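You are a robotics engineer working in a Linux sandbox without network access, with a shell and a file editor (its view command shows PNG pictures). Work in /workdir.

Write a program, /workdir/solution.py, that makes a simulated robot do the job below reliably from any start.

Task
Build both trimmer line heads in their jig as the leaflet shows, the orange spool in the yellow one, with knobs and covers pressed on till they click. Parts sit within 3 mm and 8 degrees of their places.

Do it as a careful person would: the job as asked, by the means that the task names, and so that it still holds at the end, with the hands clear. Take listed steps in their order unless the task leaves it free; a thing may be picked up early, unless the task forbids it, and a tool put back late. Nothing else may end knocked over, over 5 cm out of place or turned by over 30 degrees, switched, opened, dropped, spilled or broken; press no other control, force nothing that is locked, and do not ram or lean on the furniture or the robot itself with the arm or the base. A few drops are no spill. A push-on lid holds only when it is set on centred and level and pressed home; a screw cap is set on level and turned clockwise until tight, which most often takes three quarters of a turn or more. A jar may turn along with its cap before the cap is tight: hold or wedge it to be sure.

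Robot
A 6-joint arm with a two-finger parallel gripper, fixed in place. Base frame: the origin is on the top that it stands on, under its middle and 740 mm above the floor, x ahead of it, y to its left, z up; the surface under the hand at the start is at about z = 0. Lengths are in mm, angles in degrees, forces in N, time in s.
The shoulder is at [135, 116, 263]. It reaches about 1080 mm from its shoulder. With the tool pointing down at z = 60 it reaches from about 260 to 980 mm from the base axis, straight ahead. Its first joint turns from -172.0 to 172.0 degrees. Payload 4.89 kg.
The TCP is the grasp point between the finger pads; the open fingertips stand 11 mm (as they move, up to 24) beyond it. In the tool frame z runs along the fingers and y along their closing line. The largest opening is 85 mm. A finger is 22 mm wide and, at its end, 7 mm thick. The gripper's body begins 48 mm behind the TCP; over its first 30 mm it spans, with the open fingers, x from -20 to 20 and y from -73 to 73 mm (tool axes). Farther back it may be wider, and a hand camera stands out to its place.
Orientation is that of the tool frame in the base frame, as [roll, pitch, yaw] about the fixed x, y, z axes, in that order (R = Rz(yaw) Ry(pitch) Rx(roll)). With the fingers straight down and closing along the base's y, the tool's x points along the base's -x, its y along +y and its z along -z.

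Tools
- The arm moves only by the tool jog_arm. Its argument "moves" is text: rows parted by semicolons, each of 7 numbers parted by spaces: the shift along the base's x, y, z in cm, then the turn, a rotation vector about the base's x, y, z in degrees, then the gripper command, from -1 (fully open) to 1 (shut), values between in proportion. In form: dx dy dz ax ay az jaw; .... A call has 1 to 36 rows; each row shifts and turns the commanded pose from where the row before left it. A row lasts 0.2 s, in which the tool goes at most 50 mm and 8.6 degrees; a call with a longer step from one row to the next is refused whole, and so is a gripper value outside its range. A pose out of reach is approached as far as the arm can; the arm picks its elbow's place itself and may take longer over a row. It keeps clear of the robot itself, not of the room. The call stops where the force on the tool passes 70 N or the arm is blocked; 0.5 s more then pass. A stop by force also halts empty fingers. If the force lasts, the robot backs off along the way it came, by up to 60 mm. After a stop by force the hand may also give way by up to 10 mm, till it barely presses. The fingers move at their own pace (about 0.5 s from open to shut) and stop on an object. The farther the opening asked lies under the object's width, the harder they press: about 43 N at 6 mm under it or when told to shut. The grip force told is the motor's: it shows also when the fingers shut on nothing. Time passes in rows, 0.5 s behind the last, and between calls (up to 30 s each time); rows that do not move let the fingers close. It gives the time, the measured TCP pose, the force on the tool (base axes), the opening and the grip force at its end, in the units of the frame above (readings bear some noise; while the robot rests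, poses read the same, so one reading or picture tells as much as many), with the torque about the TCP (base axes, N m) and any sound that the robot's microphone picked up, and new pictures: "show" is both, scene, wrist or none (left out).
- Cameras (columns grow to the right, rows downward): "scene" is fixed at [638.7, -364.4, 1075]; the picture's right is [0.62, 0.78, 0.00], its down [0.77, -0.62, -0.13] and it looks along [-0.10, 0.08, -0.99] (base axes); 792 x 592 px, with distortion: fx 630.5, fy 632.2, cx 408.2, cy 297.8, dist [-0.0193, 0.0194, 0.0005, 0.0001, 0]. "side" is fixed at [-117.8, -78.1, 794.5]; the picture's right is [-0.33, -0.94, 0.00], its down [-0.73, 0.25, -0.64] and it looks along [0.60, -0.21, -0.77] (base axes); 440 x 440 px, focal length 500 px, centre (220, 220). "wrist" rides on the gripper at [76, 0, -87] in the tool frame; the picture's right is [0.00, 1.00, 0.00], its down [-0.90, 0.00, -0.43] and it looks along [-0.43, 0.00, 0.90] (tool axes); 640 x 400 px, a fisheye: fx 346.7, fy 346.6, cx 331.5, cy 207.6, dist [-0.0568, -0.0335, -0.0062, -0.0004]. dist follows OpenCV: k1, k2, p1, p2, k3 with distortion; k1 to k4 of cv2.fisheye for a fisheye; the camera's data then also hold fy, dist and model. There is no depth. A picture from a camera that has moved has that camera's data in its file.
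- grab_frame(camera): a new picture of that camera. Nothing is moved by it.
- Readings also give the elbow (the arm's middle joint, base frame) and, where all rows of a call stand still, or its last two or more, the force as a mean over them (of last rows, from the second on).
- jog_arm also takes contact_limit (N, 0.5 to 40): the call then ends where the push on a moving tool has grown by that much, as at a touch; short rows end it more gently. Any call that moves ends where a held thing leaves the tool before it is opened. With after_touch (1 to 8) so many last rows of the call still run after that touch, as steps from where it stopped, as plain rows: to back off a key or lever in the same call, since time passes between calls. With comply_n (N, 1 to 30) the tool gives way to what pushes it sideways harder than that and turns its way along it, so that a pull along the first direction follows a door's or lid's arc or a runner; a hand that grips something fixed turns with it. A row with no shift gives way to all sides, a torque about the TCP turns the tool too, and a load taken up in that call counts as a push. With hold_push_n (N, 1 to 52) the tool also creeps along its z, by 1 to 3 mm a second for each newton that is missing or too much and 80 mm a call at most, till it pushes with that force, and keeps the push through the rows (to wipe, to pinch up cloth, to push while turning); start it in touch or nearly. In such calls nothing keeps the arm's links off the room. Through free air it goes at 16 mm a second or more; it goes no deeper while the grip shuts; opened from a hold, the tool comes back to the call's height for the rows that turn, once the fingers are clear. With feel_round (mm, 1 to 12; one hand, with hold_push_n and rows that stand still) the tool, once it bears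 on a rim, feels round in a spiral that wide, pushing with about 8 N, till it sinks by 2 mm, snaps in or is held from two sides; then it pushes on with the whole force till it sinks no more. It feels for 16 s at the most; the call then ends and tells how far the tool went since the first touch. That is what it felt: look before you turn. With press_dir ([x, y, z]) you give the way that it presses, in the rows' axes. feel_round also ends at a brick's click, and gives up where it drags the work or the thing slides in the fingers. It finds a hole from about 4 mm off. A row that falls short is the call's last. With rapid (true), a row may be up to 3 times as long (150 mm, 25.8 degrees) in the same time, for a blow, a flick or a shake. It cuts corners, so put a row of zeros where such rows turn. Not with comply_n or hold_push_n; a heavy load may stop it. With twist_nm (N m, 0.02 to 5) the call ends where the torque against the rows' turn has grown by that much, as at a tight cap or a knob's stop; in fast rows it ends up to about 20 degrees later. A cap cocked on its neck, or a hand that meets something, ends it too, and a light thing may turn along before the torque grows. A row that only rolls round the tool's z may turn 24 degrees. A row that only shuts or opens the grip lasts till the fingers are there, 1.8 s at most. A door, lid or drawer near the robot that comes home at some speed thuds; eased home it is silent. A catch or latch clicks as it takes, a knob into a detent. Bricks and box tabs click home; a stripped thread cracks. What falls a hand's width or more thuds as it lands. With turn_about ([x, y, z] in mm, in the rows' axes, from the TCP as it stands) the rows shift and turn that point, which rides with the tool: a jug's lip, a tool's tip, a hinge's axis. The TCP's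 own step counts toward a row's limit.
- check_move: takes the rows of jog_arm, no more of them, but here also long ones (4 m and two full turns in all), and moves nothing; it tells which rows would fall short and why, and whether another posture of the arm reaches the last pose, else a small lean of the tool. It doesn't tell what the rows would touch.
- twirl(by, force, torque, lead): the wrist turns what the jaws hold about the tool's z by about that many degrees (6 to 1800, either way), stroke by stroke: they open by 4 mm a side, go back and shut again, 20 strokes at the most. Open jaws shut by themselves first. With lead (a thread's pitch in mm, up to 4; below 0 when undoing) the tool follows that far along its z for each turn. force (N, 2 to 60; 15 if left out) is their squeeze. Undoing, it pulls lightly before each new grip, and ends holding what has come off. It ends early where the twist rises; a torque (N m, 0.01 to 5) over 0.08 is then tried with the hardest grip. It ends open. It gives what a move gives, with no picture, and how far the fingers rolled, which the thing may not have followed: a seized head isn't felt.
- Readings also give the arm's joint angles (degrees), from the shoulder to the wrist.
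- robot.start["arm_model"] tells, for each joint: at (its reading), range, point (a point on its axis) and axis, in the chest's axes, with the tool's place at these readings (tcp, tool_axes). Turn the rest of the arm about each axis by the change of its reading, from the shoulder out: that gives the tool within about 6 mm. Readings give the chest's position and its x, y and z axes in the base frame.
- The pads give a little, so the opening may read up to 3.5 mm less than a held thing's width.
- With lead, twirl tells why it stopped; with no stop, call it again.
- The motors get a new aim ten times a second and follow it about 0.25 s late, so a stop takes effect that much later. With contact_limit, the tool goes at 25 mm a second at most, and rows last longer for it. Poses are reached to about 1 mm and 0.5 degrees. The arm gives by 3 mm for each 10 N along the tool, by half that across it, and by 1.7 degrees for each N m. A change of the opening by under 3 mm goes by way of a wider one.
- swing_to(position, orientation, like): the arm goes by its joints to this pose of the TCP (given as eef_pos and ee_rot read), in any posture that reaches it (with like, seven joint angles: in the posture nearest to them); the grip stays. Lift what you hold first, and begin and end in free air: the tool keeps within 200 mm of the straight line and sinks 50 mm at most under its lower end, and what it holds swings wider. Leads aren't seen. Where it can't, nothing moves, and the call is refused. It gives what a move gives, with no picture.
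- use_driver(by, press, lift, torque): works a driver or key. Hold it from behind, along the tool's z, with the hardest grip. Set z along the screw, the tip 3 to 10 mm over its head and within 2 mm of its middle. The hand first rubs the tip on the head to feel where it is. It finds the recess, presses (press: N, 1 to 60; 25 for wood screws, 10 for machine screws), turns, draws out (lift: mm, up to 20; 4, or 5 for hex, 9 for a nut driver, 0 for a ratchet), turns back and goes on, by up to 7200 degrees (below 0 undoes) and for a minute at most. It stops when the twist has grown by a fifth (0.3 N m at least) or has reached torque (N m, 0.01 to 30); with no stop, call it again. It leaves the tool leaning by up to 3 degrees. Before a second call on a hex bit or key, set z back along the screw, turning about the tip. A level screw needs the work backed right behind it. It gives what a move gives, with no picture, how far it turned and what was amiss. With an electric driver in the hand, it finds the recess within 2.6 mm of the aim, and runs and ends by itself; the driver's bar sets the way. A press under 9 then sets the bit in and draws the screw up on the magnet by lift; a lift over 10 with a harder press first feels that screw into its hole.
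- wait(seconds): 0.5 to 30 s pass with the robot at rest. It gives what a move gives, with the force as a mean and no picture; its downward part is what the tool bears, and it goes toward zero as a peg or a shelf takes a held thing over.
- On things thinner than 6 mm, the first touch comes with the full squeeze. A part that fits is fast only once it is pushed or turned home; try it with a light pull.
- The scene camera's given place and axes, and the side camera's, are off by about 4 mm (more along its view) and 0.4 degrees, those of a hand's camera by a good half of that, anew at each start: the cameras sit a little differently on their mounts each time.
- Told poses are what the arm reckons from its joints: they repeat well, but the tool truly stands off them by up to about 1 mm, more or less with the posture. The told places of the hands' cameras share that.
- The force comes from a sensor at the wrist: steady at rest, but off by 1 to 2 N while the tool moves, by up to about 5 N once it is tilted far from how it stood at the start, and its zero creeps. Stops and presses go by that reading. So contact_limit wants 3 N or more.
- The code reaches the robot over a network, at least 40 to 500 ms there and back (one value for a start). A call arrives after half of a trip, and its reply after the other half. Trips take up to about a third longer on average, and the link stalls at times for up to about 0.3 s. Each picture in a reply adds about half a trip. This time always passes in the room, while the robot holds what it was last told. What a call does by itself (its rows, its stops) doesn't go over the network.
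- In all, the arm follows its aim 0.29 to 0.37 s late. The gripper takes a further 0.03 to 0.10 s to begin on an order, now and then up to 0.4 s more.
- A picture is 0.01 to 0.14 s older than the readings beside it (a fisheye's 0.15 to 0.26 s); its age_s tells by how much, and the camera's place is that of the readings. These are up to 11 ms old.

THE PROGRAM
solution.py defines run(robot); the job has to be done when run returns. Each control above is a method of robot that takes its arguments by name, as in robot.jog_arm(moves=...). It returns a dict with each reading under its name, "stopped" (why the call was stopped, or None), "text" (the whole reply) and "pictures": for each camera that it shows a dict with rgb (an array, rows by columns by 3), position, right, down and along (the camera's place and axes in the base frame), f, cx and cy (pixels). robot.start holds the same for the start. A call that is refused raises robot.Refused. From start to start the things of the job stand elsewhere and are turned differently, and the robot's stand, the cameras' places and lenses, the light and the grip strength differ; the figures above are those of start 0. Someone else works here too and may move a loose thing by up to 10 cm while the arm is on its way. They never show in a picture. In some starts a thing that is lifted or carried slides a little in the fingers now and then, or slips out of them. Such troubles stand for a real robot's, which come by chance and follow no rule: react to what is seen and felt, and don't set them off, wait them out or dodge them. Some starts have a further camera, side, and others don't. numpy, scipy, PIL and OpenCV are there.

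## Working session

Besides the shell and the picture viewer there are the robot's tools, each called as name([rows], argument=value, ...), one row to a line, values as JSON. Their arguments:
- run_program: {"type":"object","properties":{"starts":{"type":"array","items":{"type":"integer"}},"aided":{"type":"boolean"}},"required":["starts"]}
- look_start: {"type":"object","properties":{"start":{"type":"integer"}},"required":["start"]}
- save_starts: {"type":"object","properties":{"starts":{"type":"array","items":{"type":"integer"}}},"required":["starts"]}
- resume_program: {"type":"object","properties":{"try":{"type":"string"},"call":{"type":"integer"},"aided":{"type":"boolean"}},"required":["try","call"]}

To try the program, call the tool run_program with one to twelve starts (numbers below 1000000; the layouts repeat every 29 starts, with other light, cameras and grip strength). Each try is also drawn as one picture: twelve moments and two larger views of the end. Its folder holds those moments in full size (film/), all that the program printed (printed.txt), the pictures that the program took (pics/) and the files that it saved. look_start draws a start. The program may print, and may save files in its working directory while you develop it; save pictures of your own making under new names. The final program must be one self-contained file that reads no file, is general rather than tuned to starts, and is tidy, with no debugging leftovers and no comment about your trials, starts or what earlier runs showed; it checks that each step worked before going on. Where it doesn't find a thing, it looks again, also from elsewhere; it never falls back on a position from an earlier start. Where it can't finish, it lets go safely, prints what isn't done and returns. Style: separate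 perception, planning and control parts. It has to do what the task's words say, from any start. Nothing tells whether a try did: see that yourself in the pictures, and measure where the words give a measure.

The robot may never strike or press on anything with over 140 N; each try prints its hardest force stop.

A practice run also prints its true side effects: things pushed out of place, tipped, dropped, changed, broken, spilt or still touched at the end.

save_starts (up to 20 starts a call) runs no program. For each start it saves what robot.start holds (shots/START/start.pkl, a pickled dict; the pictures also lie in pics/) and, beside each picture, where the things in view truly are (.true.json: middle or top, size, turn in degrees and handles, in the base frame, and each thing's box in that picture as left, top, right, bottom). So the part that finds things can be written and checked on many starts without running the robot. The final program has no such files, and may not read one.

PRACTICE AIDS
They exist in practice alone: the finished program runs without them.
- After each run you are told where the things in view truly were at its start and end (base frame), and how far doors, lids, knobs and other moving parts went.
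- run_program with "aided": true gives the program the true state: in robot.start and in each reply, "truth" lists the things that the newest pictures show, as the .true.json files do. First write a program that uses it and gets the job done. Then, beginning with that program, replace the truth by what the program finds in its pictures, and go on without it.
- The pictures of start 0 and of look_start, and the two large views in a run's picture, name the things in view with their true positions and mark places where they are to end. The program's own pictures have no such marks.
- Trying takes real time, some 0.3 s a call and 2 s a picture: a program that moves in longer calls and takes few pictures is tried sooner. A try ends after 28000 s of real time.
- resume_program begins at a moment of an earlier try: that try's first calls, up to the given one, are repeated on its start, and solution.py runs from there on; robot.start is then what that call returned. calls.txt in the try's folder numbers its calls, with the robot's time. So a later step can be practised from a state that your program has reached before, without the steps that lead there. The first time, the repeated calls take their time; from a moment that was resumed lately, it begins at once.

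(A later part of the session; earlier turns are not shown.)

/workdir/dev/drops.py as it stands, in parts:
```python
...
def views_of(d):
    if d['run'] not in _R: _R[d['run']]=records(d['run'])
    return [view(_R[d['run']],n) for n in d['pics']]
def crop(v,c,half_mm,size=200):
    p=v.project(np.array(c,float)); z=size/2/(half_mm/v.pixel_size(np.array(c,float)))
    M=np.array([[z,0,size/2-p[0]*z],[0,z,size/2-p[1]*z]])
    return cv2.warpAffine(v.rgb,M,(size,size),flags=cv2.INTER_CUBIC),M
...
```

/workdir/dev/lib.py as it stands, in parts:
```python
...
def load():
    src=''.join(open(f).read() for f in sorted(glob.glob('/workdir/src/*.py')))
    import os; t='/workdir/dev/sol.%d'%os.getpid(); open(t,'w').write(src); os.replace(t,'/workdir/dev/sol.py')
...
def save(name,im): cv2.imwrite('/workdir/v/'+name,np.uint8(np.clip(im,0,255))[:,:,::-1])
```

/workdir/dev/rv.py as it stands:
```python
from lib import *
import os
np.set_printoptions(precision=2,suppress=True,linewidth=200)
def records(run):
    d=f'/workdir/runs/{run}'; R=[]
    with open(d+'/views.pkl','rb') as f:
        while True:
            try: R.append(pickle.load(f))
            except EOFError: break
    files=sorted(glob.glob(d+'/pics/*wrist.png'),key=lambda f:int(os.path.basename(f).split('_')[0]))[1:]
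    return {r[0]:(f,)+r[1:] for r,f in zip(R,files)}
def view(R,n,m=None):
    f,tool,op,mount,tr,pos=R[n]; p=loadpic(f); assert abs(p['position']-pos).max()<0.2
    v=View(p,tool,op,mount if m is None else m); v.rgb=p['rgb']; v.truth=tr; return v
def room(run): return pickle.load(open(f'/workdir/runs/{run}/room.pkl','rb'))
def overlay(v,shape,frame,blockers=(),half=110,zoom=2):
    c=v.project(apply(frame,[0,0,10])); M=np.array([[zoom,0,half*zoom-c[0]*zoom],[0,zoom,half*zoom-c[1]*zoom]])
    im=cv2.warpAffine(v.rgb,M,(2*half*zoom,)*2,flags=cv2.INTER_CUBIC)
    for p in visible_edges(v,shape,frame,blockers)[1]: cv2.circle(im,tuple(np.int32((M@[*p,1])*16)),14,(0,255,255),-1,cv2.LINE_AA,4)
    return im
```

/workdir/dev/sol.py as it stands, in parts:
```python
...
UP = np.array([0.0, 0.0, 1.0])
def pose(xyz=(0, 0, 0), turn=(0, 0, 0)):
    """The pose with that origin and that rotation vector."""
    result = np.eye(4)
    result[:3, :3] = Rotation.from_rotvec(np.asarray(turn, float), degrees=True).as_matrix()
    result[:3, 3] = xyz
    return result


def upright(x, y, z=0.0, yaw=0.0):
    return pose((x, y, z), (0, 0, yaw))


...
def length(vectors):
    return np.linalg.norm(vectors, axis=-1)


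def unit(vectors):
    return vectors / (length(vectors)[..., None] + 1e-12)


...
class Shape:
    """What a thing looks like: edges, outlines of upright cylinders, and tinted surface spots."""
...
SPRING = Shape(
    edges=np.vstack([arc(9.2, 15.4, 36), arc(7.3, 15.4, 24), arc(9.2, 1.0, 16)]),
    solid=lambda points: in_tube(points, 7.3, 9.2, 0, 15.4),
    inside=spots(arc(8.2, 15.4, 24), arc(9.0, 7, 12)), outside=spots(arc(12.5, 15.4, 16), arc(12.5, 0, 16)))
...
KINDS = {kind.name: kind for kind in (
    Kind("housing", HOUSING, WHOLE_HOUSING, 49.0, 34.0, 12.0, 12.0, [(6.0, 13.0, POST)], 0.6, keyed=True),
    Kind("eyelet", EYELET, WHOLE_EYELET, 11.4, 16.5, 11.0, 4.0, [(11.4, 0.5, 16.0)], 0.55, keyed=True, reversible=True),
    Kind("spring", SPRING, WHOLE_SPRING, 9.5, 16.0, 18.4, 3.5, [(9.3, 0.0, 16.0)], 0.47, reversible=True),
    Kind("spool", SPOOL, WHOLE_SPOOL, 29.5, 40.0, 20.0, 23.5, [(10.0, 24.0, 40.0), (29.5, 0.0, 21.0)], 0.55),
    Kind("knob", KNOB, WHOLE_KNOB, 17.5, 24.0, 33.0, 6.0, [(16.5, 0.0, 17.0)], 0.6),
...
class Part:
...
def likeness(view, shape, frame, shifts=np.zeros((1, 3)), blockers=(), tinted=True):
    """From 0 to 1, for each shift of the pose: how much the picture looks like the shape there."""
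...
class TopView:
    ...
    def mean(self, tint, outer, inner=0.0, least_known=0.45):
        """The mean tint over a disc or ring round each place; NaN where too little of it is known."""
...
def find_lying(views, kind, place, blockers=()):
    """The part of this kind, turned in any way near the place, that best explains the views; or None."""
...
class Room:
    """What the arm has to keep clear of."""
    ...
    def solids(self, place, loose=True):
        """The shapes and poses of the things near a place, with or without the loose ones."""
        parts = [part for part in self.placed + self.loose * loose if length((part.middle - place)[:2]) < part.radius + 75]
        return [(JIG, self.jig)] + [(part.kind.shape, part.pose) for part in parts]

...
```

```bash
cd /workdir/dev && cat > kept.py <<'E'
from drops import *
def examinations(*prefixes):
    """every recorded examination: run, picture numbers, place, kind, room, and the truth near it"""
    out=[]
    for f in sorted(sum([glob.glob(f'/workdir/runs/{p}*/kept.pkl') for p in prefixes],[])):
        run=f.split('/')[-2]
        with open(f,'rb') as h:
            while True:
                try: tag,n,k,(place,kind,rm)=pickle.load(h)
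                except EOFError: break
                R=Room(rm[0],rm[1]); R.loose,R.placed=[[Part(KINDS[a],b,c,astray=d) for a,b,c,d in ps] for ps in rm[2]]
                out.append(dict(run=run,pics=list(range(n-k+1,n+1)),place=place,kind=KINDS[kind],room=R))
    return out
def truth_of(d,V):
    T=[t for t in V[-1].truth or [] if d['kind'].name in t['name'] and length(np.array(t['centre'][:2])-d['place'][:2])<30+d['kind'].radius*0.4]
    T=[t for t in T if not any(length(p.middle-t['centre'])<4 for p in d['room'].placed)]
    return min(T,key=lambda t:length(np.array(t['centre'])-d['place']),default=None)
E
cat > t20.py <<'E'
from kept import *
import sol
sol.note=lambda *a: None
def helix(pitch,hand,phase,w):
    t=np.arange(0,14.2/pitch*360,11.0); a=np.radians(hand*t+phase); z=0.9+t/360*pitch
    P=np.stack([9.2*np.cos(a),9.2*np.sin(a),z],1); T=unit(np.gradient(P,axis=0))
    return np.vstack([np.hstack([P+dz*UP,T]) for dz in w])
ims=[]
for d in examinations('018','019'):
    if d['kind'].name!='spring': continue
    V=views_of(d); t=truth_of(d,V)
    if not t or t['tilt']!=90: continue
    c=np.array(t['centre'],float); ims+= [crop(v,c,16,213)[0] for v in V[:2]]
    p=find_lying(V,d['kind'],c,d['room'].solids(c,False)); ax=unit(p.pose[:3,2]*[1,1,0]); y0=np.degrees(np.arctan2(ax[1],ax[0]))
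    sh=np.array(list(itertools.product(*[np.arange(-1.5,1.6,0.5)]*2,(-1,0,1))))
    res=[]
    for pitch,hand in itertools.product((2.8,3.15,3.55,4.0),(1,-1)):
        best=max((np.mean([likeness(v,Shape(helix(pitch,hand,ph,(-0.85,0.85)),SPRING.solid),upright(*c,yaw=y0+dy)@pose(turn=(0,90,0))@pose(-8*UP),sh) for v in V],axis=0).max(),dy) for ph in (0,120,240) for dy in (-14,-7,0,7,14))
        res.append('%.2f%s:%.2f(%d)'%(pitch,'+-'[hand<0],*best))
    print(d['run'][9:],d['pics'][0],'old %.2f'%p.score,*res,flush=True)
ims=ims[:12]+[ims[0]*0]*(12-len(ims[:12]))
save('a.png',np.vstack([np.hstack(ims[:6]),np.hstack(ims[6:])]))
E
time python3 t20.py
```

```text
31 130 old 0.33 2.80+:0.34(0) 2.80-:0.33(0) 3.15+:0.33(0) 3.15-:0.34(0) 3.55+:0.35(14) 3.55-:0.34(7) 4.00+:0.35(7) 4.00-:0.35(7)
31 134 old 0.34 2.80+:0.34(-14) 2.80-:0.34(0) 3.15+:0.35(-7) 3.15-:0.34(-7) 3.55+:0.36(0) 3.55-:0.36(7) 4.00+:0.36(-7) 4.00-:0.35(-7)
31 138 old 0.38 2.80+:0.39(7) 2.80-:0.39(7) 3.15+:0.39(0) 3.15-:0.39(7) 3.55+:0.42(0) 3.55-:0.42(7) 4.00+:0.41(0) 4.00-:0.40(7)
31 143 old 0.43 2.80+:0.41(0) 2.80-:0.41(0) 3.15+:0.42(0) 3.15-:0.42(0) 3.55+:0.45(0) 3.55-:0.44(7) 4.00+:0.43(-7) 4.00-:0.42(0)
35 73 old 0.37 2.80+:0.37(0) 2.80-:0.36(7) 3.15+:0.37(0) 3.15-:0.37(7) 3.55+:0.40(0) 3.55-:0.38(7) 4.00+:0.40(0) 4.00-:0.38(7)
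38 67 old 0.39 2.80+:0.35(-7) 2.80-:0.35(0) 3.15+:0.36(-7) 3.15-:0.36(0) 3.55+:0.38(-7) 3.55-:0.38(0) 4.00+:0.35(-7) 4.00-:0.35(0)
40 85 old 0.45 2.80+:0.44(0) 2.80-:0.44(0) 3.15+:0.44(0) 3.15-:0.44(0) 3.55+:0.47(0) 3.55-:0.46(7) 4.00+:0.45(0) 4.00-:0.45(7)
real	1m29.828s
user	2m12.871s
sys	0m3.724s
```

View /workdir/v/a.png

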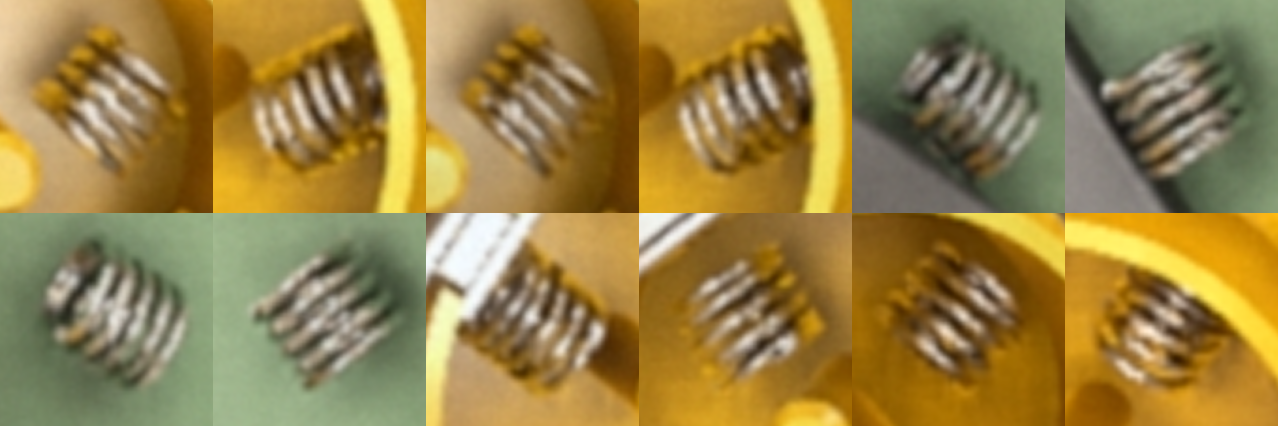

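```bash
cd /workdir && ls && wc -l src/* && cat dev/build.sh && cat src/00* src/05*
```

```text
dev
pics
runs
shots
solution.py
src
src_011
src_014
start0
v
  106 src/00_head.py
  208 src/05_parts.py
  531 src/10_perception.py
  379 src/20_planning.py
  135 src/30_control.py
  178 src/35_scout.py
  301 src/40_job.py
 1838 total
#!/bin/bash
# usage: build.sh dev [extra.py] | final
cd /workdir
if [ "$1" = final ]; then cat src/*.py | grep -v '#dev$' > solution.py
else cat src/*.py dev/hooks.py ${2:+"$2"} > solution.py; fi
python3 -m py_compile solution.py && wc -l solution.py; rm -rf __pycache__
"""Builds two trimmer line heads in their jig, in the order of the leaflet.

The file has five parts: geometry, perception (pictures to poses), planning (poses to
clear grasps and paths), control (paths to robot calls) and the job itself.
Lengths are in mm, angles in degrees, forces in N; a pose is a 4 x 4 matrix.
"""
import contextlib
import copy
import functools
import itertools
import re
from dataclasses import dataclass, field

import cv2
import numpy as np
from scipy.spatial.transform import Rotation


class Trouble(Exception):
    """A try did not work out; the text tells what was seen or felt."""


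class Impasse(Exception):
    """The job cannot go on."""


# ======================================================================================
# Geometry
# ======================================================================================

UP = np.array([0.0, 0.0, 1.0])


def pose(xyz=(0, 0, 0), turn=(0, 0, 0)):
    """The pose with that origin and that rotation vector."""
    result = np.eye(4)
    result[:3, :3] = Rotation.from_rotvec(np.asarray(turn, float), degrees=True).as_matrix()
    result[:3, 3] = xyz
    return result


def upright(x, y, z=0.0, yaw=0.0):
    return pose((x, y, z), (0, 0, yaw))


def inverse(frame):
    result = np.eye(4)
    result[:3, :3] = frame[:3, :3].T
    result[:3, 3] = -frame[:3, 3] @ frame[:3, :3]
    return result


def apply(frame, points):
    return np.asarray(points, float) @ frame[:3, :3].T + frame[:3, 3]


def shifted(frame, by):
    result = frame.copy()
    result[:3, 3] += by
    return result


def turn_between(first, second):
    """The rotation vector, in base axes, that turns the first pose into the second."""
    return Rotation.from_matrix(second[:3, :3] @ first[:3, :3].T).as_rotvec(degrees=True)


def yaw_of(frame):
    return np.degrees(np.arctan2(frame[1, 0], frame[0, 0]))


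def tilt_of(frame):
    return np.degrees(np.arccos(np.clip(frame[2, 2], -1, 1)))


def wrap(angle, period=360.0):
    return (angle + period / 2) % period - period / 2


def heading(angle):
    return np.array([np.cos(np.radians(angle)), np.sin(np.radians(angle)), 0.0])


def length(vectors):
    return np.linalg.norm(vectors, axis=-1)


def unit(vectors):
    return vectors / (length(vectors)[..., None] + 1e-12)


def apart(first, second):
    """The level distance between two poses."""
    return length(first[:2, 3] - second[:2, 3])


def hand_pose(xyz, yaw, lean=0.0):
    """The tool pointing down with its camera towards yaw; lean tips it about its closing line."""
    return pose(xyz, (0, 0, yaw)) @ pose(turn=(180, 0, 0)) @ pose(turn=(0, lean, 0))


def fingertip(opening):
    """How far the fingertips stand beyond the TCP: they swing forward as they close."""
    return np.sqrt(57.0 ** 2 - (opening / 2 - 5.5) ** 2) - 32.6


# ---- The parts: each has its origin under the middle of its foot. ----------------------

def arc(radius, z, count, middle=0.0, half=180.0, x=0.0):
    """Points along a level arc, each with its tangent."""
    angles = np.radians(middle + half * ((np.arange(count) + 0.5) / count * 2 - 1))
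    cos, sin, zero = np.cos(angles), np.sin(angles), np.zeros(count)
    return np.stack([x + radius * cos, radius * sin, z + zero, -sin, cos, zero], axis=1)


def segment(start, end, count):
    """Points along a straight edge, kept off its corners, each with its tangent."""
    start, end = np.array(start, float), np.array(end, float)
    along = ((np.arange(count) + 1.0) / (count + 1))[:, None]
    return np.hstack([start + along * (end - start), np.tile(unit(end - start), (count, 1))])


def circles(spacing, *rounds):
    """Points along level circles, each circle given as its radius and height."""
    return np.vstack([arc(radius, z, int(2 * np.pi * radius / spacing)) for radius, z in rounds])


def mirrored(edges):
    """The edges of one quadrant, mirrored into all four."""
    return np.vstack([np.vstack(edges) * [u, v, 1, u, v, 1] for u in (1, -1) for v in (1, -1)])


def spots(*edges):
    return np.vstack(edges)[:, :3]


def in_tube(points, inner, outer, low, high, x=0.0):
    """Which points lie inside a tube; its skin is left out, so that it hides no edge of its own."""
    radius, z = np.hypot(points[..., 0] - x, points[..., 1]), points[..., 2]
    return (radius >= inner + (0.3 if inner else 0)) & (radius < outer - 0.3) & (z > low + 0.1) & (z < high - 0.3)


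@dataclass(eq=False)
class Shape:
    """What a thing looks like: edges, outlines of upright cylinders, and tinted surface spots."""
    edges: np.ndarray
    solid: callable
    barrels: list = field(default_factory=list)     # radius, lower end, upper end
    tint: str = "thing"
    inside: np.ndarray = None                       # spots that show the tint
    outside: np.ndarray = None                      # spots that do not

    def edges_from(self, eye):
        edges = [self.edges]
        for radius, low, high in self.barrels:
            swing = np.degrees(np.arccos(min(1.0, radius / (length(eye[:2]) + 1e-9))))
            for side in (swing, -swing):
                foot = radius * heading(np.degrees(np.arctan2(eye[1], eye[0])) + side)
                edges.append(segment(foot + low * UP, foot + high * UP, int((high - low) / 2.5)))
        return np.vstack(edges)


RING_X = 67.9                       # the yellow ring's middle in the jig; the red one is opposite
PLATE_HALF, PLATE_TOP, RING_TOP = np.array([132.0, 71.0]), 10.3, 16.8
SLOT_X, SLOT_HALF, SILL, RIM, POST, CUP_FLOOR = 39.15, 6.9, 12.8, 34.0, 27.8, 4.1


def ring_solid(points):
    return in_tube(points, 42.4, 49.0, 0, RING_TOP) & (abs(points[..., 0]) > 6.9)


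def jig_solid(points):
    plate = (abs(points[..., :2]) < PLATE_HALF).all(axis=-1) & (points[..., 2] < PLATE_TOP - 0.6)
    return plate | ring_solid(points - [RING_X, 0, 0]) | ring_solid(points + [RING_X, 0, 0])


def housing_solid(points):
    wall = in_tube(points, 38.2, 42.0, 0, RIM) & ((abs(points[..., 1]) > SLOT_HALF + 0.3) | (points[..., 2] < SILL - 0.3))
    return wall | in_tube(points, 0, 6.0, 0, POST) | in_tube(points, 0, 42.0, 0, CUP_FLOOR)


def eyelet_solid(points):
    x, y = abs(points[..., 0]), abs(points[..., 1])
    return (x < 5.2) & (abs(points[..., 2] - 8) < 7.5) & ((y < 6.0) | ((x > 3.3) & (y < 9.4)))


RING = Shape(
    edges=mirrored([arc(42.4, RING_TOP, 14, 39, 39), arc(49.0, RING_TOP, 14, 39, 39),
                    segment((6.65, 42.2, RING_TOP), (6.65, 48.3, RING_TOP), 4)]),
    solid=ring_solid)
JIG = Shape(
    edges=np.vstack([RING.edges + [x, 0, 0, 0, 0, 0] for x in (RING_X, -RING_X)]),
    solid=jig_solid)
HOUSING = Shape(
    edges=np.vstack([arc(6.05, POST, 12), mirrored([
        arc(38.2, RIM, 14, 52, 38), arc(42.0, RIM, 14, 52, 38), arc(42.0, 0, 6, 38, 38),
        arc(38.2, SILL, 2, 4, 4), arc(42.0, SILL, 2, 4, 4),
        segment((37.6, SLOT_HALF, RIM), (41.4, SLOT_HALF, RIM), 3),
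        segment((37.6, SLOT_HALF, SILL), (37.6, SLOT_HALF, RIM), 4),
        segment((41.4, SLOT_HALF, SILL), (41.4, SLOT_HALF, RIM), 4),
        segment((5.8, 42.5, 11.4), (5.8, 48.9, 11.4), 2), segment((0, 48.9, 11.4), (5.8, 48.9, 11.4), 2)])]),
    solid=housing_solid,
    inside=spots(arc(40, RIM, 8, 90, 70), arc(40, RIM, 8, -90, 70), arc(22, CUP_FLOOR, 8), arc(3, POST, 8)),
    outside=spots(arc(55, 0, 24)))
EYELET = Shape(
    edges=mirrored([segment((5.45, -0.7, 15.8), (5.45, 9.7, 15.8), 6), segment((3.0, 6.3, 15.8), (3.0, 9.7, 15.8), 2),
                    segment((3.0, 9.7, 15.8), (5.45, 9.7, 15.8), 2), segment((-0.7, 6.3, 15.8), (3.0, 6.3, 15.8), 3)]),
    solid=eyelet_solid, tint="metal",
    inside=spots(mirrored([segment((4.2, -1, 15.8), (4.2, 10.5, 15.8), 5), segment((1, -1, 15.8), (1, 6.5, 15.8), 4)])),
    outside=spots(mirrored([segment((7.3, -1, 15.8), (7.3, 11, 15.8), 5), segment((-1, 8.4, 15.8), (2, 8.4, 15.8), 3),
                            segment((0, 12, 15.8), (7, 12, 15.8), 2)])))
SPRING = Shape(
    edges=np.vstack([arc(9.2, 15.4, 36), arc(7.3, 15.4, 24), arc(9.2, 1.0, 16)]),
    solid=lambda points: in_tube(points, 7.3, 9.2, 0, 15.4),
    inside=spots(arc(8.2, 15.4, 24), arc(9.0, 7, 12)), outside=spots(arc(12.5, 15.4, 16), arc(12.5, 0, 16)))
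SPOOL = Shape(
    edges=np.vstack([arc(29.5, 21.0, 56), arc(29.4, 0, 32), arc(10.0, 38.0, 24), arc(10.0, 21.0, 12)]),
    solid=lambda points: in_tube(points, 0, 29.5, 0, 21.0) | in_tube(points, 0, 10.0, 0, 38.0),
    barrels=[(10.0, 21.0, 38.0)], inside=spots(arc(22, 21, 16), arc(5, 39, 8)), outside=spots(arc(38, 0, 24)))
KNOB = Shape(
    edges=np.vstack([arc(16.4, 19.2, 40), arc(16.4, 0, 40)]),
    solid=lambda points: in_tube(points, 0, 16.4, 0, 19.2) | in_tube(points, 0, 13.5, 0, 24.0),
    barrels=[(16.4, 0, 19.2)], inside=spots(arc(5, 24, 6), arc(11, 24, 14)), outside=spots(arc(23, 0, 24)))
COVER = Shape(
    edges=np.vstack([arc(44.8, 6.3, 56), arc(44.8, 0, 32), arc(24.0, 17.7, 28), arc(18.3, 17.7, 28), arc(18.3, 5.4, 20)]),
    solid=lambda points: in_tube(points, 18.3, 44.8, 5.4, 6.6) | in_tube(points, 18.3, 24.0, 5.4, 17.7)
    | in_tube(points, 42, 44.8, 0, 6.3),
    inside=spots(arc(35, 6.3, 16), arc(21, 17.7, 8)), outside=spots(arc(53, 0, 24), arc(7, 0, 12)))


# The same parts with all their edges, for when they may lie in any way.
WHOLE_HOUSING = Shape(circles(3.0, (38.2, RIM), (42.0, RIM), (42.0, 0), (6.0, POST), (6.0, CUP_FLOOR), (38.2, CUP_FLOOR)),
                      HOUSING.solid, [(42.0, 0, RIM), (6.0, CUP_FLOOR, POST)])
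WHOLE_EYELET = Shape(
    np.vstack([EYELET.edges, EYELET.edges - [0, 0, 15.1, 0, 0, 0],
               mirrored([segment((x, y, -1), (x, y, 17.5), 10) for x, y in ((5.45, 9.7), (3.0, 9.7), (3.0, 6.3))]),
               *(circles(1.5, (3.6, x), (1.9, x))[:, [2, 1, 0, 5, 4, 3]] + [0, 0, 8.25, 0, 0, 0] for x in (5.5, -5.5))]),
    EYELET.solid)
WHOLE_SPRING = Shape(circles(1.6, (7.3, 0.5), (7.3, 15.4), *((9.2, z) for z in np.linspace(0.5, 15.4, 6))),
                     SPRING.solid, [(9.2, 0, 16.0)])
WHOLE_SPOOL = Shape(circles(3.0, (29.5, 21.0), (29.5, 0), (10.0, 39.0), (10.0, 21.0), (10.0, 0)),
                    SPOOL.solid, [(10.0, 21.0, 39.0), (29.0, 0, 21.0)],
                    tint="paper", inside=spots(arc(20, -0.2, 12), arc(5, 39, 6)), outside=spots(arc(22, 21, 12)))
WHOLE_KNOB = Shape(circles(2.0, (16.4, 19.2), (16.4, 0), (10.3, 0), (12.0, 24.0)), KNOB.solid, [(16.4, 0, 19.2)])
WHOLE_COVER = Shape(circles(3.0, (44.8, 6.3), (44.8, 0), (24.0, 17.7), (24.0, 6.6), (18.3, 17.7), (18.3, 5.4)),
                    COVER.solid, [(24.0, 6.6, 17.7)])


@dataclass(eq=False)
class Kind:
    """A kind of part: its looks, its size, and where it is gripped."""
    name: str
    shape: Shape
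    whole: Shape
    radius: float
    height: float
    grip_width: float
    grip_height: float      # of the fingertips over its foot
    handles: list           # the stretches of it that can be pinched: radius, lower end, upper end
    least_score: float
    keyed: bool = False     # its turn about the upright matters
    reversible: bool = False    # it is the same upside down


KINDS = {kind.name: kind for kind in (
    Kind("housing", HOUSING, WHOLE_HOUSING, 49.0, 34.0, 12.0, 12.0, [(6.0, 13.0, POST)], 0.6, keyed=True),
    Kind("eyelet", EYELET, WHOLE_EYELET, 11.4, 16.5, 11.0, 4.0, [(11.4, 0.5, 16.0)], 0.55, keyed=True, reversible=True),
    Kind("spring", SPRING, WHOLE_SPRING, 9.5, 16.0, 18.4, 3.5, [(9.3, 0.0, 16.0)], 0.47, reversible=True),
    Kind("spool", SPOOL, WHOLE_SPOOL, 29.5, 40.0, 20.0, 23.5, [(10.0, 24.0, 40.0), (29.5, 0.0, 21.0)], 0.55),
    Kind("knob", KNOB, WHOLE_KNOB, 17.5, 24.0, 33.0, 6.0, [(16.5, 0.0, 17.0)], 0.6),
    Kind("cover", COVER, WHOLE_COVER, 45.5, 19.0, 47.0, 8.5, [(23.7, 9.0, 17.7)], 0.57))}


@dataclass(eq=False)
class Part:
    kind: Kind
    colour: str             # empty for the kinds whose parts are all alike
    pose: np.ndarray
    score: float = 0.0      # how much it looked like its kind
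    grain: float = 0.0      # the size of a pixel where it was seen
    setbacks: int = 0       # how often the hand failed to take it
    astray: bool = False    # it does not stand upright on the table

    def __str__(self):
        return f"{self.colour} {self.kind.name}".strip()

    @property
    def middle(self):
        return apply(self.pose, self.kind.height / 2 * UP)

    @property
    def hull(self):
        return apply(self.pose, self.kind.whole.edges[:, :3])

    @property
    def radius(self):
        return length((self.hull - self.middle)[:, :2]).max() if self.astray else self.kind.radius

    @property
    def tilt(self):
        return abs(wrap(tilt_of(self.pose), 180)) if self.kind.reversible else tilt_of(self.pose)

    @property
    def top(self):
        return self.hull[:, 2].max() + 1.0


# The leaflet leans back from its lower edge, which is its frame's x axis; y points behind it.
LEAFLET_HALF, LEAFLET_DEPTH, LEAFLET_HEIGHT = 210.0, 190.0, 265.0
# The plate that the robot stands on, as its two corners, and the camera post on that plate.
PLINTH = np.array([[-117.0, -218.0, 68.0], [153.0, 125.0, 101.0]])
CAMERA_POST = np.array([-85.0, -170.0])
```

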